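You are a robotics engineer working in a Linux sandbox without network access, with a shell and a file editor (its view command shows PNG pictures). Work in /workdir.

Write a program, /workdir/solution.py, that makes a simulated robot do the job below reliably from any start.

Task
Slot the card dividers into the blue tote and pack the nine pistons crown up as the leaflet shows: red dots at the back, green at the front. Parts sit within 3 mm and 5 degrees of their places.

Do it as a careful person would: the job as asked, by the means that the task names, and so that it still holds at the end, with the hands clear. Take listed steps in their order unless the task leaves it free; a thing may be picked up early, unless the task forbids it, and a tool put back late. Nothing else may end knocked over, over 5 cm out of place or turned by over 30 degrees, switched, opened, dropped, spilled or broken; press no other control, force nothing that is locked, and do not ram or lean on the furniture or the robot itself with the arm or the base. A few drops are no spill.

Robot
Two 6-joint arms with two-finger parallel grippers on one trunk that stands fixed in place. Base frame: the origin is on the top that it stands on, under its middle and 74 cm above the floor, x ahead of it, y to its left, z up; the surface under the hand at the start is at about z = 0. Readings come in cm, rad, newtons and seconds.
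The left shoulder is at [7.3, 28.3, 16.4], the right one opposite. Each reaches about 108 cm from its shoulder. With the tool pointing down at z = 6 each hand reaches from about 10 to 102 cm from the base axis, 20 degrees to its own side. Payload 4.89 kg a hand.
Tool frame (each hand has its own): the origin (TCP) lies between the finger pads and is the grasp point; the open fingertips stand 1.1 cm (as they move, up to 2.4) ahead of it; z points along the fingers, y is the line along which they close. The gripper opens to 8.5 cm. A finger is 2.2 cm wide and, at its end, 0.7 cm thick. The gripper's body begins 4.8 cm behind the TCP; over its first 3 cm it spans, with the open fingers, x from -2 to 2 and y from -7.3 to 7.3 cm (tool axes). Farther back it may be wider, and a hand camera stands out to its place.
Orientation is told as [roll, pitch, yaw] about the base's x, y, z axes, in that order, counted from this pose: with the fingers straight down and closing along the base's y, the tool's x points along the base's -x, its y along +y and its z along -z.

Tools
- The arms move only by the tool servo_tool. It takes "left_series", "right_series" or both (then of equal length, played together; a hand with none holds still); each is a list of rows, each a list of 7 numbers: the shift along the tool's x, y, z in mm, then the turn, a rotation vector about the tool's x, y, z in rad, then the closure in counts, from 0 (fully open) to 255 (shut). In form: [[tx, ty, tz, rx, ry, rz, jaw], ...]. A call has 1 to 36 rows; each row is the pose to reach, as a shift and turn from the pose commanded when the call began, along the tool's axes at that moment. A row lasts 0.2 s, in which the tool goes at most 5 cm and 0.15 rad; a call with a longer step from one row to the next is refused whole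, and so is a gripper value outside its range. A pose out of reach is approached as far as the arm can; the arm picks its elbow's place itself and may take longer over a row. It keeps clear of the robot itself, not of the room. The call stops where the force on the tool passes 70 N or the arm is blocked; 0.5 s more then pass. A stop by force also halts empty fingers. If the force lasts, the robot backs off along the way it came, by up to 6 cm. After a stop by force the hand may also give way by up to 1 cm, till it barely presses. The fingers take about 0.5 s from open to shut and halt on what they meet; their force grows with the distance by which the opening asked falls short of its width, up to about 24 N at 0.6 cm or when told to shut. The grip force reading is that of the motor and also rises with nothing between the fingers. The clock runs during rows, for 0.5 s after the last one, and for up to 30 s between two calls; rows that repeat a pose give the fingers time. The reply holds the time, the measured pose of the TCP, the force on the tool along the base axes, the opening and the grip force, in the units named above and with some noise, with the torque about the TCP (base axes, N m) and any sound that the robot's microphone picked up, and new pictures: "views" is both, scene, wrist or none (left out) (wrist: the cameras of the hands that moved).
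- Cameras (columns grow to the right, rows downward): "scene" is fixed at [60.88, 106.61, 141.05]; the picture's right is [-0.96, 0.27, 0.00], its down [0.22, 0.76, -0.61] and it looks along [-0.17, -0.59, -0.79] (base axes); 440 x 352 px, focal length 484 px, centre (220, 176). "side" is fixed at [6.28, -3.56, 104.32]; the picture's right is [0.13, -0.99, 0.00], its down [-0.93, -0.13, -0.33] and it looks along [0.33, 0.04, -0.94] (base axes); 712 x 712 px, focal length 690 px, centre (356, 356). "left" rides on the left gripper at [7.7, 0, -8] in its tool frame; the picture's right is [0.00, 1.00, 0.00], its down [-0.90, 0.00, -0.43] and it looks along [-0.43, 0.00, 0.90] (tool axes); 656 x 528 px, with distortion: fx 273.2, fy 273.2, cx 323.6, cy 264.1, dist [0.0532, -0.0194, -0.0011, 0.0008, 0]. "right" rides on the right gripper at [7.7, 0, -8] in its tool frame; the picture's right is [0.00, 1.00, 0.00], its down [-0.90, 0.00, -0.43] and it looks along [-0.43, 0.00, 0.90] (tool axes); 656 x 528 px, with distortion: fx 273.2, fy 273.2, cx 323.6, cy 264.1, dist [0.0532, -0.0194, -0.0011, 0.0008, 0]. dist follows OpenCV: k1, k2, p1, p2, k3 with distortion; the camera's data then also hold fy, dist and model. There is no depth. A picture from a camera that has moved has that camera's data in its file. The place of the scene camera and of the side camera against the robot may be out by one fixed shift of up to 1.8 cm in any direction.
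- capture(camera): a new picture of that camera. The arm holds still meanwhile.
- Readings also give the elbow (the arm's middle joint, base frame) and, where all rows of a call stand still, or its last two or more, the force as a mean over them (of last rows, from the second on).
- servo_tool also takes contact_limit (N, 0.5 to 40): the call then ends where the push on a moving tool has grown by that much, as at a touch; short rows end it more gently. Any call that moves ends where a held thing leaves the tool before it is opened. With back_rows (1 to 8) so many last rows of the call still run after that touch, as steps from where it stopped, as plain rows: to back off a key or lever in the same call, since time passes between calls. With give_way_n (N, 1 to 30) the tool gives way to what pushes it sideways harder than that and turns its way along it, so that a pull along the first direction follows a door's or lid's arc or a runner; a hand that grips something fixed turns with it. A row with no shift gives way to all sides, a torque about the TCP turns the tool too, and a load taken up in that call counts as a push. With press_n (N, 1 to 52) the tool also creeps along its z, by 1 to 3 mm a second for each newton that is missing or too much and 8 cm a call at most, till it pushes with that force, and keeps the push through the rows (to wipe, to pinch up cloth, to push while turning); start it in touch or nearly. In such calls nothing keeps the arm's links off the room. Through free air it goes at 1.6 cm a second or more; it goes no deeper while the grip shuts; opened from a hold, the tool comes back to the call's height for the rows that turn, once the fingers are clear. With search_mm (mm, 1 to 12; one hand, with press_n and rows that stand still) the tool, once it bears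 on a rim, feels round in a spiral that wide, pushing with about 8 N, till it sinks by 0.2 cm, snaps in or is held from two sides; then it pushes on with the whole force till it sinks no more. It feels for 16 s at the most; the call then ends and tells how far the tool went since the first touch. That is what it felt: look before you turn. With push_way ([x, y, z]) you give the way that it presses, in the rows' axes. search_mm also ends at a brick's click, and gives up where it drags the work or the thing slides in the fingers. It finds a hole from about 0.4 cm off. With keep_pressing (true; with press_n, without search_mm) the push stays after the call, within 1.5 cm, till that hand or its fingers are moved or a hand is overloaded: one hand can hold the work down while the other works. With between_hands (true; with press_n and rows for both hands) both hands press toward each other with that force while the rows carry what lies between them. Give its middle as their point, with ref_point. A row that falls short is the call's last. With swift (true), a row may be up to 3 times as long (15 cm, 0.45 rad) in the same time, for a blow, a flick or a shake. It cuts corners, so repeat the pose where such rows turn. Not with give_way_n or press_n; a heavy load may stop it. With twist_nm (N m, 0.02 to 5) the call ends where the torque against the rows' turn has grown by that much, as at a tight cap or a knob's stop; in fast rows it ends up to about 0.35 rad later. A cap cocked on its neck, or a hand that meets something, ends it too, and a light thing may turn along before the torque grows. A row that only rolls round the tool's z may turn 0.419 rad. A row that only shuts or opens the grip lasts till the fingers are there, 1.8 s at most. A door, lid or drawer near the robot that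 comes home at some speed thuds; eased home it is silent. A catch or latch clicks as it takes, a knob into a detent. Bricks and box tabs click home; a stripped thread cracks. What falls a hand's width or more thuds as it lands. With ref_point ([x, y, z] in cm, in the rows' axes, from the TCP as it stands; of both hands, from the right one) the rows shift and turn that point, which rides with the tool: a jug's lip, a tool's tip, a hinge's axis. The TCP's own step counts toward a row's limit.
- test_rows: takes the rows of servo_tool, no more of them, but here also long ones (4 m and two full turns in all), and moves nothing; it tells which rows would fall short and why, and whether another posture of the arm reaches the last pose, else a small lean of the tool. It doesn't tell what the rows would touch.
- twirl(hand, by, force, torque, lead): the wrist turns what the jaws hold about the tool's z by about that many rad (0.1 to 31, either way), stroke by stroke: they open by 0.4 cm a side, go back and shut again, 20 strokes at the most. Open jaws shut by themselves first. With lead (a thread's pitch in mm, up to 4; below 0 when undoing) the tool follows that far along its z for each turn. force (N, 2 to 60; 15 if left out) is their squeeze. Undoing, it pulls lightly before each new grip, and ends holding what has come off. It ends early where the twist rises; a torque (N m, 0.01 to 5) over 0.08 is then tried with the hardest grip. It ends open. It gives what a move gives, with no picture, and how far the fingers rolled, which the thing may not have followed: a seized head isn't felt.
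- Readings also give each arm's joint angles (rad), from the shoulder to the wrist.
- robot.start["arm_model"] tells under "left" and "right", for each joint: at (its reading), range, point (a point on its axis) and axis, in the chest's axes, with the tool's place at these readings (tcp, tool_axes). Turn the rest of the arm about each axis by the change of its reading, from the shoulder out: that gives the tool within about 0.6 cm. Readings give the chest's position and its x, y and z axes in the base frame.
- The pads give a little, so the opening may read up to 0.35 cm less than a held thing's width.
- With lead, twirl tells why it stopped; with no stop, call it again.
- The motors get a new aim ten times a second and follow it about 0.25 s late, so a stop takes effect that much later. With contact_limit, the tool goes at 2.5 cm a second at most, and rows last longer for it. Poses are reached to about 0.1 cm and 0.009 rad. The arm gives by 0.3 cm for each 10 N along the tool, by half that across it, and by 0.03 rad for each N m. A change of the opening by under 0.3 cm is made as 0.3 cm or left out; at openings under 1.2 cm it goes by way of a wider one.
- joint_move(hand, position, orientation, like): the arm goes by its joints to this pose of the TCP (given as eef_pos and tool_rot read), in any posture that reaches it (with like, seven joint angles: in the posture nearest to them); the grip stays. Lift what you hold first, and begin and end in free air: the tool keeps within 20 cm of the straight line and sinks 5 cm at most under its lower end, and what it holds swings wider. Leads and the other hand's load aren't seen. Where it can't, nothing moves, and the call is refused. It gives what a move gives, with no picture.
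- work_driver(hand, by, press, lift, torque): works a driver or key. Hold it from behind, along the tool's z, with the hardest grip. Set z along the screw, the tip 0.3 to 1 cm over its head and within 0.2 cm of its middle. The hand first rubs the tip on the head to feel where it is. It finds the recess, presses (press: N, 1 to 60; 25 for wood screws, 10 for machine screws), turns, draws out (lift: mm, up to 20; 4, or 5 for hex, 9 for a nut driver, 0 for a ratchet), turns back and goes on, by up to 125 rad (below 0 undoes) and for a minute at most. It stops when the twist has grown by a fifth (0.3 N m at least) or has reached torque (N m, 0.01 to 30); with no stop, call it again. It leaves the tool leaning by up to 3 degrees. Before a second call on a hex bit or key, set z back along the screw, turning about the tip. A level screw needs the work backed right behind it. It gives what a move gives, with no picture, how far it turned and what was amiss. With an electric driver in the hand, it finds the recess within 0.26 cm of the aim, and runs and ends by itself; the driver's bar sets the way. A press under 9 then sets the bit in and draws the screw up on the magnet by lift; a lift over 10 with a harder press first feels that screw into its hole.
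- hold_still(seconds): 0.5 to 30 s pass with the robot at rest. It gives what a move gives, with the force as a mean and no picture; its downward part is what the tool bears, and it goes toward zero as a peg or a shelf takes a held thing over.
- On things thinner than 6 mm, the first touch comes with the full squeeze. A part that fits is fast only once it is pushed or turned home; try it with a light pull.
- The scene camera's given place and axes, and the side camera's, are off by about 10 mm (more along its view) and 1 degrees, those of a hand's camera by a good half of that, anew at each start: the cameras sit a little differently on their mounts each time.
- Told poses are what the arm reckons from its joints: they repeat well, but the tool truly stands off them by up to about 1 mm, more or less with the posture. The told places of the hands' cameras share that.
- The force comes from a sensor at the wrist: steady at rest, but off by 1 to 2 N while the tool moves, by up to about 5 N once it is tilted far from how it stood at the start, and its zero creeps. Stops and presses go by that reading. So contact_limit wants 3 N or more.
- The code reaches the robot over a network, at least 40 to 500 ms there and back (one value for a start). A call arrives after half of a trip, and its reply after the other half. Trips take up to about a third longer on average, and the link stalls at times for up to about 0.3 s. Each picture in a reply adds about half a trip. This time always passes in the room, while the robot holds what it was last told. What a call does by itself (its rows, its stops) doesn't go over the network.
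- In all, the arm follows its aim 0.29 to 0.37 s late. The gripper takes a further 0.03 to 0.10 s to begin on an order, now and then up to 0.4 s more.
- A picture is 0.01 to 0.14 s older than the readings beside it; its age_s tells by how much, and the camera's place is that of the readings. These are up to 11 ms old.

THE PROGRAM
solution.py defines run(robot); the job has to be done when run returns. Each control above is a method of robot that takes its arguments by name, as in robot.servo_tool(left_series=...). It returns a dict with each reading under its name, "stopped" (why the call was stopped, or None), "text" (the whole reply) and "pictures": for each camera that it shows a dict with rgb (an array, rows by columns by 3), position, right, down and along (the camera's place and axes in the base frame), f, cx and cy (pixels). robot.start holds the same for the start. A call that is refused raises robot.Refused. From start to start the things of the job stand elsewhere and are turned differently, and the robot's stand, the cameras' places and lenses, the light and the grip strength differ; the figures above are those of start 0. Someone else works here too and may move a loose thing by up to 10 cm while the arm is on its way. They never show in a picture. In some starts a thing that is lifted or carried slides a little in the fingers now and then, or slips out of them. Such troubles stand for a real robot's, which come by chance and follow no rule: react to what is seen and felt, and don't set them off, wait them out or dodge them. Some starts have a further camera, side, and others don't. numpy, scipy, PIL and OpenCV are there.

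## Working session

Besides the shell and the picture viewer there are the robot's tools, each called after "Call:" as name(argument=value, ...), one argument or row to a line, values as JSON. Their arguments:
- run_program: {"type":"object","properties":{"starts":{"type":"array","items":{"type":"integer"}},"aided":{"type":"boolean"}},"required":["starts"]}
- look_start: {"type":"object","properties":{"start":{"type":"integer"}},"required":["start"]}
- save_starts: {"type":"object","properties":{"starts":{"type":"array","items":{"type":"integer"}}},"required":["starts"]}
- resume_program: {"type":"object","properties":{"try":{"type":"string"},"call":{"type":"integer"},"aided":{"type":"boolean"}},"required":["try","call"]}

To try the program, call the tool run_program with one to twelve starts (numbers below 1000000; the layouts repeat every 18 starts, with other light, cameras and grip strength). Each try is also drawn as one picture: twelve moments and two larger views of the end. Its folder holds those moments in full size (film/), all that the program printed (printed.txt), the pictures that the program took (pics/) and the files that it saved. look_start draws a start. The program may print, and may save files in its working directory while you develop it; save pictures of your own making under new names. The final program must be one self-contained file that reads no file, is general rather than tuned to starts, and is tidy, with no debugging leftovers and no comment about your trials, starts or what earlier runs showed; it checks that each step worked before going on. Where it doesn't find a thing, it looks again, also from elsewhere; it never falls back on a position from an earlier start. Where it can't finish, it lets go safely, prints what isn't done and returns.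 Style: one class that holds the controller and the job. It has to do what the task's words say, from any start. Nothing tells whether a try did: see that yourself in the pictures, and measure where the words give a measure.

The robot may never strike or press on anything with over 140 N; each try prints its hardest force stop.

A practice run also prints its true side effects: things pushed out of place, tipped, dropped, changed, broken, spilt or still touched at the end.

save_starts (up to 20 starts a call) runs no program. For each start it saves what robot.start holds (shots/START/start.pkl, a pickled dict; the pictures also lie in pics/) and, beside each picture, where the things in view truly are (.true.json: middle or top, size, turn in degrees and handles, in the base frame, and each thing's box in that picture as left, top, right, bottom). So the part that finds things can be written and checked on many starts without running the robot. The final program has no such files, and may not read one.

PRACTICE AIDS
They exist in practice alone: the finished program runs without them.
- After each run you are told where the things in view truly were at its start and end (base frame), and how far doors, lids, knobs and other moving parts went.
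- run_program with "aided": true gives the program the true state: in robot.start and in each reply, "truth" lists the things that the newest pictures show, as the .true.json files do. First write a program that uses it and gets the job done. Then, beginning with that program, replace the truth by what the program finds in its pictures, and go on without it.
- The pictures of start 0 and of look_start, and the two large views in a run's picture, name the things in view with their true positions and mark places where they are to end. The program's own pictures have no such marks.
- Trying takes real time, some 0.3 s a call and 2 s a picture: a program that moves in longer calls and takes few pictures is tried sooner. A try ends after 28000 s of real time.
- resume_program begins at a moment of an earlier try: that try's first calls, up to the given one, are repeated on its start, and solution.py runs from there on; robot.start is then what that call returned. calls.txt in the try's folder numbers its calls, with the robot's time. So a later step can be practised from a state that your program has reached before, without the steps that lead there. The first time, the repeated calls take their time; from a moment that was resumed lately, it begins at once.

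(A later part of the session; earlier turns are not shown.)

```bash
cd /workdir && ls && ls dev && wc -l dev/main.py && sed -n 1,330p dev/main.py
```

```text
dev
pics
runs
shots
solution.py
start0
a.png
b.png
base.py
cal0.npy
cases.txt
chk.py
debug.py
e1.py
e2.py
e20.py
e21.py
e22.py
e23.py
e3.py
e30.py
e31.py
e4.py
e5.py
ed.py
m301.png
m304.png
m421.png
main.py
main_v1.py
main_v2.py
main_v3.py
main_v4.py
mk.py
mkm.py
mont.py
replay.py
scene0.png
scene1.png
show.sh
side0.png
side1.png
sum.py
t1.py
t10.py
t11.py
t12.py
t13.py
t14.py
t15.py
t16.py
t17.py
t18.py
t19.py
t2.py
t20.py
t21.py
t22.py
t3.py
t30.py
t31.py
t32.py
t4.py
t5.py
t6.py
t7.py
t8.py
t9.py
v0.py
1501 dev/main.py
"""Slot four card dividers into the blue tote and pack nine graded pistons.

Lengths are in cm, angles in rad. A pose is [x, y, z, roll, pitch, yaw]; a hand
with no roll or pitch points straight down. Everything is found with the hand
cameras, whose mounts are first calibrated on the tote's outline.
"""
from itertools import islice, product
from types import SimpleNamespace

import cv2
import numpy as np
from scipy import ndimage
from scipy.optimize import least_squares
from scipy.spatial import ConvexHull
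from scipy.spatial.transform import Rotation

# The robot.
SIDE = {"left": 1, "right": -1}
TOOL_AXES = np.array([-1.0, 1.0, -1.0])     # the tool's axes in the hand's upright frame
SHOULDER_Z, UPPER_ARM, FOREARM, WRIST_LINK = 16.4, 42.5, 39.2, 10.0
WRIST_OFFSET = 13.3                         # from the plane of an arm to its tool
WRIST_BEHIND = 24.2                         # from the tool's origin back to the wrist
ELBOW_HOUSING = np.array(list(product((-6.0, 6.0), (-5.0, 19.5))))      # ahead, inward
ELBOW_OVERHANG = 17.0                       # free room behind the table's near edge
JOINT_RADIUS = 5.5                          # of the joints at the wrist
POST_RADIUS = 7.5                           # of an arm's foot and of the pole between them
CAMERA = np.array([-7.7, 0.0, 8.0])         # in the hand's frame
OPENINGS = [0.0, 1.04, 2.12, 4.15, 5.51, 6.23, 7.25, 8.53]
JAW_COUNTS = [255, 225, 190, 130, 90, 70, 40, 0]
TIP_AHEAD = [2.40, 2.41, 2.39, 2.23, 1.99, 1.84, 1.53, 1.08]
WIDE_OPEN = 8.53
FINGER_HALF = 1.1
PITCH_RANGE = (-0.55, 1.0)                  # of a hand near the table; below 0 the camera dips
CARRY_Z = 12.5
CARD_CARRY_Z = 8.8
SURVEY_Z = 38.0
CARD_GRASP = [-1.0, 0, -0.3, 0, 0, 0]       # counted from the middle of a divider's top edge
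LIFTING_LEAN = 0.75                         # under which a pad pushes a flat divider away
GRIP_GAP = 1.6                              # by which the fingers open wider than a part
TOUCH = 5.0
MOST_STEPS = 150
MOST_SETBACKS = 12                          # with no part placed in between

# The parts.
TOTE_HALF, WALL_HALF, RIM_HALF, RIM_Z, FLOOR_Z = 9.85, 9.65, 10.15, 3.8, 0.4
CELL = 6.4
CARD_HALF, CARD_HEIGHT, CARD_THICK, CARD_REST_Z = 9.4, 3.4, 0.3, 4.0
PISTON_RADIUS, PISTON_HEIGHT, DOT_RADIUS = 2.8, 4.8, 1.85
RING_DEPTH, RING_PITCH = 1.2, 0.48                      # middle ring groove under the crown
SKIRT_RADIUS = 2.7
SETTLING_TILT = 0.55                                    # from which a piston rocks back upright
CARD_BOX = (CARD_HALF, CARD_THICK / 2, CARD_HEIGHT / 2)
REST_HALF, REST_HEIGHT, REST_PLATE = 8.2, 1.9, 0.6
RAIL_OFFSET, RAIL_HALF = 6.65, 0.85                     # of the rest's two slotted rails
LEAFLET_WIDTH, LEAFLET_DEPTH, LEAFLET_HEIGHT, LEAFLET_SLOPE = 46.0, 21.5, 26.5, 0.36
DOT_PLAY = [0.5, 0.1, 0.3, 0.005, 0.05, 0]              # how far a held piston may shift

# The leaflet's order: two dividers from front to back, two across, then the rows.
SLOTS = list(product((True, False), (-CELL / 2, CELL / 2)))
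ROWS = {"red": CELL, "yellow": 0.0, "green": -CELL}     # along the tote, front to back
CELLS = list(product(ROWS.values(), (-CELL, 0.0, CELL)))

# Hue range, least saturation and the channel weights that set a colour off from grey.
COLOURS = {
    "blue": (207, 240, 0.30, (-1, 0, 1)),
    "print": (195, 240, 0.18, (-1, 0, 1)),
    "card": (17, 43, 0.28, (1, 0, -1)),
    "red": (-20, 14, 0.28, (1, -1, 0)),
    "yellow": (40, 64, 0.28, (0.5, 0.5, -1)),
    "green": (100, 160, 0.28, (-1, 1, 0)),
}


def wrap(angle, period=2 * np.pi):
    return (angle + period / 2) % period - period / 2


def bearing(angle):
    return np.array([np.cos(angle), np.sin(angle)])


def level(xy, z, yaw=0.0):
    return np.array([xy[0], xy[1], z, 0.0, 0.0, yaw])


def matrix(pose):
    frame = np.eye(4)
    frame[:3, :3] = Rotation.from_euler("xyz", pose[3:]).as_matrix()
    frame[:3, 3] = pose[:3]
    return frame


def pose_of(frame):
    return np.r_[frame[:3, 3], Rotation.from_matrix(frame[:3, :3]).as_euler("xyz")]


def chain(*poses):
    """The pose that results when each one is counted from the one before."""
    return pose_of(np.linalg.multi_dot([matrix(pose) for pose in poses]))


def transform(frame, points):
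    return np.asarray(points, float) @ frame[:3, :3].T + frame[:3, 3]


def tip_ahead(opening):
    return np.interp(opening, OPENINGS, TIP_AHEAD)


def hand_outline(opening):
    """Points on the fingers, the gripper, its camera and the wrist, in the hand's frame."""
    pad, tip = opening / 2, -tip_ahead(opening)
    slices = [(0, FINGER_HALF, pad, tip), (0, FINGER_HALF, pad + 0.7, tip),
              (0, FINGER_HALF, pad + 0.9, tip + 1.8), (0, FINGER_HALF, pad + 1.2, tip + 3.6),
              (0, 1.4, pad + 2.4, tip + 4.6), (0, 2.0, 5.6 + 0.2 * opening, 4.8),
              (0, 2.0, 5.6 + 0.2 * opening, 7.8), (0, 3.5, 3.5, 11.0), (0, 3.5, 3.5, 16.0),
              (0, 6.0, 6.0, 21.0), (0, 6.0, 6.0, 28.0), (CAMERA[0], 2.3, 2.3, CAMERA[2] - 1),
              (CAMERA[0], 2.3, 2.3, CAMERA[2] + 3)]
    return np.array([[x + a * half_x, b * half_y, z] for x, half_x, half_y, z in slices
                     for a in (-1, 0, 1) for b in (-1, 1)])


def hand_skin(opening):
    """The hand's outline with points between, so close that no thin wall passes through."""
    slices = hand_outline(opening).reshape(-1, 3, 2, 3)
    return np.vstack([ndimage.zoom(part, (5, 2.4, 1, 1), order=1).reshape(-1, 3)
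                      for part in (slices[:7], slices[:1] * [1, 1, 0] + slices[:3] * [0, 0, 1])]
                     + [slices[7:].reshape(-1, 3)])


def rounded_square(half, radius, z):
    return [[*((half - radius) * np.sqrt(2) * bearing((k + 0.5) * np.pi / 2)
               + radius * bearing((k + j / 3) * np.pi / 2)), z]
            for k in range(4) for j in range(4)]


# Convex outlines. The origin is the middle of the tote's foot (x towards its back),
# of a divider's top edge (x along it), and of a piston's crown.
TOTE_SHAPE = np.array(rounded_square(RIM_HALF, 0.7, RIM_Z) + rounded_square(RIM_HALF, 0.7, 3.5)
                      + rounded_square(TOTE_HALF, 0.4, 0.0))
CARD_SHAPE = np.array([[end * (CARD_HALF - inset), face * CARD_THICK / 2, -drop]
                       for end in (-1, 1) for face in (-1, 1)
                       for inset, drop in ((0.25, 0), (0, 0.25), (0, CARD_HEIGHT - 0.25),
                                           (0.25, CARD_HEIGHT))])
CIRCLE = np.array([[*bearing(k * np.pi / 24), 0.0] for k in range(48)])
DOT_SHAPE = DOT_RADIUS * CIRCLE
PISTON_SHAPE = np.vstack([PISTON_RADIUS * CIRCLE - [0, 0, drop] for drop in (0, PISTON_HEIGHT)])


class TotePacker:
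    """Drives one arm at a time while the other waits folded up over its base."""

    def __init__(self, robot):
        self.robot = robot
        self.state = robot.start
        self.base = {hand: np.array(robot.start["arm_model"][hand]["point"][0][:2])
                     for hand in SIDE}
        self.jaw = {hand: 0 for hand in SIDE}
        self.hand = "left"
        self.mounts = {}
        # The table's near x and right y: just beyond the arms' feet until more is seen.
        self.edges = self.base["right"] - 10.5
        self.tote = None
        self.front_known = False
        self.leaflet = None
        self.pistons = []
        self.rest = None
        self.held = None
        self.lost_at = None
        self.barred = []
        self.random = np.random.default_rng(0)
        self.slotted = []
        self.packed = set()
        self.inspections = 0
        self.done = False

    # ------------------------------------------------------------------ motion

    def heading(self, xy, hand=None):
        """Direction of an arm's plane when its wrist is over xy."""
        hand = hand or self.hand
        dx, dy = xy[:2] - self.base[hand]
        swing = np.arcsin(min(1.0, WRIST_OFFSET / np.hypot(dx, dy)))
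        return np.arctan2(dy, dx) + SIDE[hand] * swing

    def has_room(self, pose, hand=None):
        """Whether the arm spans this pose with its elbow and wrist clear of the room."""
        hand = hand or self.hand
        frame = matrix(pose)
        wrist = frame[:3, 3] + WRIST_BEHIND * frame[:3, 2]
        ahead = bearing(self.heading(wrist, hand))
        leftward = np.array([-ahead[1], ahead[0], 0.0])
        link = np.cross(leftward, frame[:3, 2])
        joint = wrist - WRIST_LINK * link / np.linalg.norm(link)
        out, rise = (joint[:2] - self.base[hand]) @ ahead, joint[2] - SHOULDER_Z
        span = np.hypot(out, rise)
        forearm = [*(self.base[hand] + out * ahead), joint[2]]
        if (not 19.0 < span < UPPER_ARM + FOREARM - 0.7 or joint[2] < 13.0
                or self.headroom(np.array([joint, forearm])).min() < JOINT_RADIUS):
            return False
        lift = np.arctan2(rise, out) + np.arccos(
            (UPPER_ARM ** 2 + span ** 2 - FOREARM ** 2) / (2 * UPPER_ARM * span))
        housing = self.base[hand] + (ELBOW_HOUSING + [UPPER_ARM * np.cos(lift), 0]) @ [
            ahead, -SIDE[hand] * leftward[:2]]
        if hand == "left":
            return housing[:, 0].min() > self.edges[0] - ELBOW_OVERHANG
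        return housing[:, 1].min() > self.edges[1]

    def headroom(self, points):
        """How far each point stays from the side wall, the leaflet and the wall behind it."""
        x, y, z = points.T
        gaps = [y - self.edges[1]]
        if self.leaflet is not None:
            foot, right = self.leaflet
            gaps += [foot + LEAFLET_DEPTH - x,
                     np.max([foot + LEAFLET_SLOPE * z - x, z - LEAFLET_HEIGHT, right - y,
                             y - right - LEAFLET_WIDTH], axis=0)]
        return np.min(gaps, axis=0)

    def bulks(self):
        """Frames and half sizes of boxes round the tote and the rest with all that they hold."""
        boxes = [(matrix(self.tote), (RIM_HALF, RIM_HALF, RIM_Z))]
        if self.rest is not None:
            top = CARD_REST_Z if len(self.slotted) < len(SLOTS) else REST_HEIGHT
            boxes.append((matrix(self.rest), (CARD_HALF, REST_HALF, top)))
        return boxes

    def shells(self):
        """Frames and half sizes of the floors, walls and rails, and of the slotted dividers."""
        boxes = [(matrix(self.tote), (RIM_HALF, RIM_HALF, FLOOR_Z))]
        boxes += [(matrix(self.in_tote(*(WALL_HALF * bearing(turn)), 0.0, turn)),
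                   (RIM_HALF - WALL_HALF, RIM_HALF, RIM_Z)) for turn in np.arange(4) * np.pi / 2]
        boxes += [(matrix(self.slot(k)) @ matrix(level((0, 0), -CARD_HEIGHT / 2)), CARD_BOX)
                  for k in range(len(self.slotted))]
        if self.rest is not None:
            boxes.append((matrix(self.rest), (RAIL_OFFSET, REST_HALF, REST_PLATE)))
            boxes += [(matrix(chain(self.rest, level((x, 0), 0.0))), (RAIL_HALF, REST_HALF, REST_HEIGHT))
                      for x in (-RAIL_OFFSET, RAIL_OFFSET)]
        return boxes

    def clearance(self, points, but=None, boxes=None):
        """How far each point stays from all that is known to be on the table, but one piston."""
        gaps = [self.headroom(points)]
        gaps += [(np.abs(transform(np.linalg.inv(frame), points)) - half).max(axis=1)
                 for frame, half in boxes or self.bulks()]
        gaps += [np.linalg.norm(points[:, :2] - xy, axis=1) - POST_RADIUS
                 for xy in (*self.base.values(), (0.0, 0.0))]
        crowns = [p.pose for p in self.pistons if p is not but]
        crowns += [self.in_tote(*cell, FLOOR_Z + PISTON_HEIGHT) for cell in self.packed]
        for crown in crowns:
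            x, y, up = transform(np.linalg.inv(matrix(crown)), points).T
            gaps.append(np.max([np.hypot(x, y) - PISTON_RADIUS - 0.15, up, -up - PISTON_HEIGHT],
                               axis=0))
        return np.min(gaps, axis=0)

    def unwound(self, pose):
        """The pose with its yaw counted the way the last wrist joint can turn."""
        pose = np.array(pose, float)
        heading = self.heading(pose)
        pose[5] = heading + wrap(pose[5] - heading)
        return pose

    def pose(self):
        return self.unwound([*self.state[self.hand + "_eef_pos"],
                             *self.state[self.hand + "_tool_rot"]])

    def opening(self):
        return self.state[self.hand + "_opening"]

    def path(self, waypoints):
        """Poses, one a row, that ease from each waypoint to the next."""
        here, poses = self.pose(), []
        for goal in map(self.unwound, waypoints):
            step = goal - here
            count = int(max(np.linalg.norm(step[:3]) / 3.0, np.linalg.norm(step[3:]) / 0.09)) + 2
            shares = np.arange(1, count + 1) / count
            poses += [here + step * s * s * (3 - 2 * s) for s in shares] + [goal]
            here = goal
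        return poses

    def series(self, poses):
        """The rows that take the working hand through these poses."""
        back = np.linalg.inv(matrix(self.pose()))
        rows, last = [], np.zeros(3)
        for pose in poses:
            step = back @ matrix(pose)
            turn = Rotation.from_matrix(step[:3, :3]).as_rotvec()
            if np.linalg.norm(turn - last) > np.pi:
                turn *= 1 - 2 * np.pi / np.linalg.norm(turn)
            rows.append([*(10 * step[:3, 3] * TOOL_AXES).tolist(), *(turn * TOOL_AXES).tolist(),
                         self.jaw[self.hand]])
            last = turn
        return {self.hand + "_series": rows}

    def set_jaw(self, opening):
        self.jaw[self.hand] = int(round(np.interp(opening, OPENINGS, JAW_COUNTS)))

    def can_reach(self, *waypoints):
        """Whether the arm has room all the way; it may leave a tight place that it is in."""
        poses, outline = self.path(waypoints), hand_outline(self.opening())
        roomy = [self.has_room(pose) and abs(pose[5] - self.heading(pose)) < 2.9
                 and self.headroom(transform(matrix(pose), outline)).min() > 0 for pose in poses]
        if not all(roomy[min(np.argmax(roomy), len(poses) // 2):]):
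            return False
        picks = np.unique(np.linspace(0, len(poses) - 1, 30).round().astype(int))
        reply = self.robot.test_rows(**self.series([poses[k] for k in picks]))
        return "fall short" not in reply["text"]

    def go(self, *waypoints, opening=None):
        """Move through free air and check that the hand arrived; back away from what stops it."""
        if opening is not None:
            self.set_jaw(opening)
        poses = self.path(waypoints)
        poses.append(poses[-1])
        while poses:
            start = self.pose()
            turned = np.abs(np.array(poses)[:36, 5] - start[5]) > 2.8
            count = int(np.argmax(turned)) if turned.any() else 36
            self.state = self.robot.servo_tool(**self.series(poses[:count]))
            why = self.state["stopped"]
            if why:
                if self.held is None or self.holding():
                    way = np.array([start] + poses[:count])
                    reached = np.linalg.norm((way - self.pose()) * [1, 1, 1, 20, 20, 20], axis=1).argmin()
                    self.state = self.robot.servo_tool(
                        **self.series(self.path([way[max(0, reached - 4)]])))
                raise RuntimeError(f"a move was cut short ({why})")
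            poses = poses[count:]
        self.confirm_arrival(waypoints[-1])
```

```bash
cd /workdir && sed -n 330,740p dev/main.py
```

```text
    def confirm_arrival(self, goal):
        miss = self.pose() - goal
        if np.linalg.norm(miss[:3]) > 0.7 or np.abs(wrap(miss[3:])).max() > 0.05:
            raise RuntimeError(f"the {self.hand} hand fell short of its goal")

    def go_to_any(self, goals, opening=None, hover=0.0):
        """Go to the first of these poses to which the arm has a way; return it, or None.

        The hand stops over that pose if it lies under the height to hover at.
        """
        here = self.pose()
        for goal in filter(self.has_room, goals):
            stop = self.raised(hover, goal)
            hub = np.r_[self.hub(max(min(here[2], stop[2]), CARRY_Z))[:3], goal[3:]]
            for way in ([stop], [hub, stop]):
                if self.can_reach(*way, goal):
                    self.go(*way, opening=opening)
                    return goal
        return None

    def travel(self, *goals, opening=None, hover=0.0):
        goal = self.go_to_any(goals, opening, hover)
        if goal is None:
            raise RuntimeError(f"the {self.hand} arm has no way to its goal")
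        return goal

    def feel(self, *waypoints, step=0.2, force=TOUCH):
        """Move slowly through the waypoints but stop at a touch; tell whether there was one."""
        here, poses = self.pose(), []
        for goal in map(self.unwound, waypoints):
            way = goal - here
            count = max(np.linalg.norm(way[:3]) / step, np.linalg.norm(way[3:]) / 0.03)
            count = int(min(count + 1, 36 // len(waypoints) - 1))
            poses += [here + way * min(1.0, k / count) for k in range(1, count + 2)]
            here = goal
        self.state = self.robot.servo_tool(**self.series(poses), contact_limit=force)
        if not self.state["stopped"]:
            self.confirm_arrival(waypoints[-1])
        return bool(self.state["stopped"])

    def work_jaw(self, *openings):
        """Bring the fingers to each of these openings in turn."""
        rows = []
        for opening in openings:
            self.set_jaw(opening)
            rows += [[0, 0, 0, 0, 0, 0, self.jaw[self.hand]]] * 3
        self.state = self.robot.servo_tool(**{self.hand + "_series": rows})

    def raised(self, z, pose=None):
        pose = self.pose() if pose is None else np.array(pose, float)
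        pose[2] = max(pose[2], z)
        return pose

    def hub(self, z):
        """A pose in which the working arm is well stretched out over the table."""
        xy = np.array([43.0, 16.0 * SIDE[self.hand]])
        return level(xy, z, self.heading(xy))

    def park(self):
        """Stand the working arm up, with its shoulder turned away from the table."""
        heading = -1.2 * SIDE[self.hand]
        xy = (self.base[self.hand] + 20 * bearing(heading)
              + WRIST_OFFSET * bearing(heading - SIDE[self.hand] * np.pi / 2))
        self.travel(self.hub(SURVEY_Z), opening=WIDE_OPEN)
        self.go(self.hub(62.0), level(xy, 72.0, heading))

    def use(self, hand):
        """Make this hand the working one."""
        if hand != self.hand:
            self.park()
            self.hand = hand
            self.go(self.hub(62.0), self.hub(SURVEY_Z))
        if hand not in self.mounts:
            self.calibrate()

    def hand_near(self, place):
        """The hand to look closely at a place: the working one, or the one that has more room."""
        return max(SIDE, key=lambda hand: (
            sum(self.has_room(level(place[:2] + 6 * bearing(k), CARRY_Z), hand) for k in range(6)),
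            hand == self.hand))

    def hand_with_room(self, poses):
        """The working hand if it has room for all of these poses, else the other one."""
        for hand in sorted(SIDE, key=lambda hand: hand != self.hand):
            if all(self.has_room(pose, hand) for pose in poses):
                return hand
        raise RuntimeError(f"neither arm has room at {np.round(poses[0][:3])}")

    # ------------------------------------------------------------------ vision

    def look(self):
        """A white-balanced picture from the working hand."""
        picture = self.robot.capture(camera=self.hand)["pictures"][self.hand]
        rgb = picture["rgb"].astype(np.float32)
        pixels = rgb[::4, ::4].reshape(-1, 3)
        pixels = pixels[(pixels.max(axis=1) > 70) & (pixels.max(axis=1) < 245)]
        white = np.ones(3, np.float32)
        for evenness in (0.5, 0.75):
            grey = pixels[(pixels / white).min(axis=1) > evenness * (pixels / white).max(axis=1)]
            if len(grey) > 100:
                white = np.median(grey / grey.mean(axis=1, keepdims=True), axis=0)
        rgb /= white
        told = np.eye(4)
        axes = np.array([picture["right"], picture["down"], picture["along"]]).T
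        told[:3, :3] = Rotation.from_matrix(axes).as_matrix()
        told[:3, 3] = picture["position"]
        lens = np.array([[picture["f"], 0, picture["cx"] - 0.5],
                         [0, picture.get("fy", picture["f"]), picture["cy"] - 0.5], [0, 0, 1]])
        return SimpleNamespace(
            rgb=rgb, hsv=cv2.cvtColor(cv2.GaussianBlur(rgb, (0, 0), 0.6), cv2.COLOR_RGB2HSV),
            shade=np.log(rgb.mean(axis=2) + 10),
            lens=lens, dist=np.array(picture.get("dist", np.zeros(5)), float), told=told,
            camera=told @ matrix(self.mounts.get(self.hand, np.zeros(6))), hand=matrix(self.pose()))

    @staticmethod
    def project(view, points):
        local = (np.asarray(points, float) - view.camera[:3, 3]) @ view.camera[:3, :3]
        x, y = (local[:, :2] / np.maximum(local[:, 2:], 0.1)).T
        k1, k2, p1, p2, k3 = view.dist
        r2 = np.minimum(x * x + y * y, 3.0)
        radial = 1 + r2 * (k1 + r2 * (k2 + r2 * k3))
        bent = np.c_[x * radial + 2 * p1 * x * y + p2 * (r2 + 2 * x * x),
                     y * radial + 2 * p2 * x * y + p1 * (r2 + 2 * y * y)]
        return bent * np.diag(view.lens)[:2] + view.lens[:2, 2]

    @staticmethod
    def sample(image, pixels):
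        return ndimage.map_coordinates(image, [pixels[..., 1], pixels[..., 0]], order=1,
                                       mode="nearest")

    @staticmethod
    def in_picture(view, pixels, margin=3):
        size = np.array(view.rgb.shape[1::-1])
        return ((pixels >= margin) & (pixels <= size - 1 - margin)).all(axis=-1)

    @staticmethod
    def mask(view, colour):
        low, high, saturation, _ = COLOURS[colour]
        return (((view.hsv[..., 0] - low) % 360 <= high - low) & (view.hsv[..., 1] > saturation)
                & (view.hsv[..., 2] > 32)).astype(np.float32)

    @staticmethod
    def tint(view, colour):
        return view.rgb @ np.float32(COLOURS[colour][3])

    def blobs(self, view, colour, z, gap, beside_tote=False):
        """Patches of a colour as points on the level z; those within the gap are joined."""
        rows, columns = np.nonzero(self.mask(view, colour))
        if len(rows) < 20:
            return []
        flat = cv2.undistortPoints(np.c_[columns, rows].astype(float)[:, None], view.lens,
                                   view.dist)[:, 0]
        rays = np.c_[flat, np.ones(len(flat))] @ view.camera[:3, :3].T
        rays = rays[rays[:, 2] < -0.2]
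        points = view.camera[:2, 3] + rays[:, :2] * (z - view.camera[2, 3]) / rays[:, 2:]
        points = points[(points[:, 0] > -5) & (np.abs(points) < 70).all(axis=1)]
        if beside_tote:
            points = points[self.off_tote(points) > 0]
        cells = ((points + 70) * 5).astype(int)
        grid = np.zeros((700, 700), np.uint8)
        grid[cells[:, 0], cells[:, 1]] = 1
        width = int(gap * 5) + 1
        labels = ndimage.label(cv2.dilate(grid, np.ones((width, width), np.uint8)),
                               np.ones((3, 3)))[0][cells[:, 0], cells[:, 1]]
        found = [points[labels == k] for k in np.nonzero(np.bincount(labels) >= 20)[0]]
        return sorted(found, key=len, reverse=True)

    @staticmethod
    def box(points):
        """Middle, length, width and direction of the least rectangle round the points."""
        middle, (length, width), degrees = cv2.minAreaRect(points.astype(np.float32))
        if width > length:
            length, width, degrees = width, length, degrees + 90
        return np.array(middle), length, width, wrap(np.radians(degrees), np.pi)

    def trace(self, view, shape, colour, frame, reach):
        """Find the colour's edge within reach (pixels) of the outline of a placed shape.

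        Returns the outline's points that have an edge (in the shape's frame), the edge's
        pixels and outward normals, and the number of points that were in the picture.
        """
        offsets = transform(frame, shape) - view.camera[:3, 3]
        ring = ConvexHull(offsets[:, :2] / -offsets[:, 2:]).vertices
        points, along = [], []
        for start, end in zip(shape[ring], shape[np.roll(ring, -1)]):
            count = int(np.linalg.norm(end - start) / 0.3) + 1
            points += [start + (end - start) * (k + 0.5) / count for k in range(count)]
            along += [(end - start) * 0.01 / count] * count
        points = np.array(points)
        pixels = self.project(view, transform(frame, points))
        tangents = self.project(view, transform(frame, points + along)) - pixels
        normals = tangents[:, ::-1] * [-1, 1] / np.linalg.norm(tangents, axis=1, keepdims=True)
        shown = self.in_picture(view, pixels)

        steps = np.arange(-reach - 2, reach + 2.1, 0.5)
        member = self.sample(self.mask(view, colour),
                             pixels[:, None] + steps[:, None] * normals[:, None]) > 0.5
        runs = np.lib.stride_tricks.sliding_window_view(member, 8, axis=1)
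        edges = runs[..., 1:4].all(axis=2) & ~runs[..., 4:].any(axis=2)
        distances = np.where(edges, steps[3:-4] + 0.25, np.inf)
        shift = distances[np.arange(len(points)), np.abs(distances).argmin(axis=1)]
        good = shown & np.isfinite(shift)
        points, normals = points[good], normals[good]
        pixels = pixels[good] + shift[good, None] * normals

        tint, window = self.tint(view, colour), np.linspace(-2, 2, 9)
        for _ in range(3):
            profile = self.sample(tint, pixels[:, None] + window[:, None] * normals[:, None])
            contrast = profile[:, 0] - profile[:, -1]
            filled = (profile - profile[:, -1:]) / np.maximum(contrast, 1)[:, None]
            inside = (filled[:, 1:] + filled[:, :-1]).sum(axis=1) / 4
            pixels = pixels + np.clip(inside - 2, -1, 1)[:, None] * normals
        good = (contrast > 12) & self.in_picture(view, pixels)
        return points[good], pixels[good], normals[good], int(shown.sum())

    def misfit(self, view, frame, traced):
        points, pixels, normals, _ = traced
        return ((self.project(view, transform(frame, points)) - pixels) * normals).sum(axis=1)

    def fit(self, view, shape, colour, pose, spread, reach=10, parent=np.eye(4)):
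        """Fit a shape's pose (within the parent frame) to its outline in the picture.

        spread tells how far each part of the pose may be off; 0 holds it fixed. Returns the
        pose, the outline's points that match, and their share of those in the picture.
        """
        spread = np.array(spread, float)
        free = np.diag(spread)[:, spread > 0]
        change = np.zeros(free.shape[1])
        for within in (reach, reach / 2, 3, 2):
            traced = self.trace(view, shape, colour, parent @ matrix(pose + free @ change), within)
            if len(traced[0]) < 8:
                return pose, traced[0][:0], 0.0

            def misses(c):
                return self.misfit(view, parent @ matrix(pose + free @ c), traced)

            change = least_squares(lambda c: np.r_[misses(c), 0.3 * c], change, loss="cauchy",
                                   f_scale=within / 5, max_nfev=25).x
        left = misses(change)
        matched = traced[0][np.abs(left - np.clip(np.median(left), -1, 1)) < 0.8]
        return pose + free @ change, matched, len(matched) / traced[3]

    def search(self, score, poses, spread):
        """Improve the best of many poses by random steps; return the winner and its score."""
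        scores = score(poses)
        for turn in range(25):
            best = np.argsort(-scores)[:max(10, int(400 * 0.8 ** turn))]
            shape = (len(best), 8000 // len(best), 6)
            steps = (self.random.normal(size=shape) * spread * 0.93 ** turn
                     * self.random.uniform(0.05, 1, shape[:2] + (1,)))
            steps[:, 0] = 0
            tries = poses[best, None] + steps
            scores = score(tries.reshape(-1, 6)).reshape(shape[:2])
            poses, scores = tries[np.arange(len(best)), scores.argmax(axis=1)], scores.max(axis=1)
        return poses[scores.argmax()], scores.max()

    # ------------------------------------------------------------- finding things

    def off_tote(self, points):
        """How far these points lie outside the tote's rim."""
        local = (np.asarray(points)[..., :2] - self.tote[:2]) @ matrix(self.tote)[:2, :2]
        return np.abs(local).max(axis=-1) - RIM_HALF

    def in_tote(self, x, y, z=0.0, yaw=0.0):
        return chain(self.tote, level((x, y), z, yaw))

    def slot(self, number):
        """The pose of the divider that stands in this slot."""
        lengthwise, offset = SLOTS[number]
        if lengthwise:
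            return self.in_tote(0.0, offset, FLOOR_Z + CARD_HEIGHT)
        return self.in_tote(offset, 0.0, FLOOR_Z + CARD_HEIGHT, np.pi / 2)

    def fit_tote(self, view):
        pose, matched, _ = self.fit(view, TOTE_SHAPE, "blue", self.tote, [2, 2, 0, 0, 0, 0.2], 14)
        sides = (np.abs(matched[:, :2]) > TOTE_HALF - 0.1).sum(axis=0)
        if sides.min() < 25:
            return False
        self.tote = pose
        return True

    def spot_tote(self, view):
        """Find the tote anywhere in the picture, keeping what is known of its front."""
        for points in self.blobs(view, "blue", RIM_Z, 0.6)[:4]:
            middle, length, width, yaw = self.box(points)
            if 2 * RIM_HALF - 2 < width and length < 2 * RIM_HALF + 4:
                known = 0.0 if self.tote is None else self.tote[5]
                self.tote = level(middle, 0.0, known + wrap(yaw - known, np.pi / 2))
                return True
        return False

    def overviews(self):
        """Pictures of the table from above, the middle first."""
        for x, y, pitch in ((38, 0, 0.3), (42, -18, 0.75), (42, -24, 0.2), (42, 28, 0.3)):
            if self.go_to_any([np.array([x + dx, y, SURVEY_Z, 0, pitch, 0])
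                               for dx in (0, 6, -6)]) is not None:
                yield self.look()

    def search_tote(self):
        if not any(self.spot_tote(view) for view in self.overviews()):
            raise RuntimeError("the tote is not in sight")

    def view_tote(self, poses):
        """Measure the tote from one of the poses that poses() gives; follow it if it has moved."""
        for _ in range(4):
            goal = self.travel(*poses())
            view = self.look()
            before = self.tote
            if self.fit_tote(view) and np.linalg.norm(self.tote[:2] - before[:2]) < 0.6:
                return view, goal
            if self.tote is before:
                self.go(self.raised(CARRY_Z + 8))
                if not self.spot_tote(self.look()):
                    self.search_tote()
                    self.travel(*(self.raised(CARRY_Z + 8, pose) for pose in poses()))
        raise RuntimeError("the tote's outline is not clear")

    def looking_in(self, pose):
        """The pose shifted so that the camera is over the inside of the tote."""
        eye = transform(matrix(pose), CAMERA)
        local = transform(np.linalg.inv(matrix(self.tote)), eye)[:2]
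        return pose + level(self.in_tote(*np.clip(local, -9, 9))[:2] - eye[:2], 0.0)

    def calibrate(self):
        """Find how the working hand's camera really sits, from several views of the tote."""
        for _ in range(3):
            self.search_tote()
            views = []
            for ahead, z, yaw in ((3, 34, 0), (0, 19, 1.5), (6, 16, 0), (0, 19, -1.5)):
                poses = [level(self.tote[:2] + [ahead + dx, 0], z, yaw) for dx in (0, 4, 8)]
                if self.go_to_any(poses, WIDE_OPEN) is not None:
                    views.append(self.look())
            if len(views) < 3:
                continue
            mount, tote = np.zeros(6), self.tote
            for reach in (40, 20, 6, 2):
                traces = [self.trace(view, TOTE_SHAPE, "blue", matrix(tote), reach)
                          for view in views]

                def misses(x):
                    for view in views:
                        view.camera = view.told @ matrix(x[:6])
                    frame = matrix(level(x[6:8], 0.0, x[8]))
                    return [self.misfit(view, frame, t) for view, t in zip(views, traces)]

                x = least_squares(lambda x: np.concatenate(misses(x) + [x[:3] / 3, x[3:6] * 30]),
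                                  np.r_[mount, tote[[0, 1, 5]]], loss="cauchy", f_scale=reach / 4,
                                  x_scale=[1, 1, 1, 0.05, 0.05, 0.05, 1, 1, 0.1], max_nfev=40).x
                mount, tote, left = x[:6], level(x[6:8], 0.0, x[8]), misses(x)
            if all((np.abs(m) < 1).sum() > 0.5 * t[3] > 50 for m, t in zip(left, traces)):
                self.mounts[self.hand], self.tote = mount, tote
                return
        raise RuntimeError(f"the {self.hand} camera could not be calibrated")

    def find_front(self):
        """Turn the tote's frame so that its front is the wall that bears the label."""
        self.survey()
        for quarter in (0, 2, 1, 3) * 2:
            def facing():
                yaw = self.tote[5] + quarter * np.pi / 2
                eye = self.tote[:2] - (TOTE_HALF + 8) * bearing(yaw)
                return [np.array([*(eye - CAMERA[0] * bearing(yaw + turn)), 18.0, 0, pitch,
                                  yaw + turn])
                        for pitch, turn in product((0, -0.25), (0, 0.8, -0.8, 1.5, -1.5))]

            try:
                view, _ = self.view_tote(facing)
            except RuntimeError:
                continue
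            wall = self.tote + [0, 0, 0, 0, 0, quarter * np.pi / 2]
            saturations = []
            for span in (np.linspace(-2.5, 2.5, 21), np.r_[-8:-5:0.3, 5:8:0.3]):
                spots = [[-TOTE_HALF, y, z] for y in span for z in (1.2, 1.5, 1.8)]
                pixels = self.project(view, transform(matrix(wall), spots))
                saturations.append(np.median(self.sample(view.hsv[..., 1], pixels)))
            if saturations[0] < 0.5 * saturations[1] and saturations[1] > 0.15:
                self.tote, self.front_known = wall, True
                return
        raise RuntimeError("the tote's FRONT label is not in sight")

    def see_pistons(self, view):
        """The pistons that stand on the table and, in a close picture, in the tote's cells."""
        found = []
        floors = (0.0, FLOOR_Z) if view.hand[2, 3] < SURVEY_Z - 5 else (0.0,)
        for colour, z in product(ROWS, PISTON_HEIGHT + np.array(floors)):
            for points in self.blobs(view, colour, z, 0.3):
                middle, length, width, _ = self.box(points)
                inside = self.off_tote(middle) < 0
                if inside != (z > PISTON_HEIGHT) or not (
                        1.2 * DOT_RADIUS < width <= length < 2.4 * DOT_RADIUS):
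                    continue
                pose, _, share = self.fit(view, DOT_SHAPE, colour, level(middle, z),
                                          [1, 1, 0, 0, 0, 0], 6)
                cells = [cell for cell in CELLS
                         if np.linalg.norm(pose[:2] - self.in_tote(*cell)[:2]) < 0.7]
                if share > 0.6 and inside == bool(cells) and self.headroom(pose[None, :3]) > 0:
                    found.append(SimpleNamespace(colour=colour, pose=pose, cell=[*cells, None][0]))
        return found

    def note_pistons(self, view):
        """Bring the packed and the loose pistons up to date; return the loose ones in view."""
        seen = self.see_pistons(view)
        packed = [p for p in seen if p.cell and p.cell[0] == ROWS[p.colour]]
        self.packed |= {p.cell for p in packed}
        loose = [p for p in seen if not any(p is q for q in packed)]
        self.pistons = loose + [p for p in self.pistons if all(
            np.linalg.norm(p.pose[:2] - q.pose[:2]) > 4 for q in seen)]
        return loose

    def ring_contrast(self, view, poses):
```

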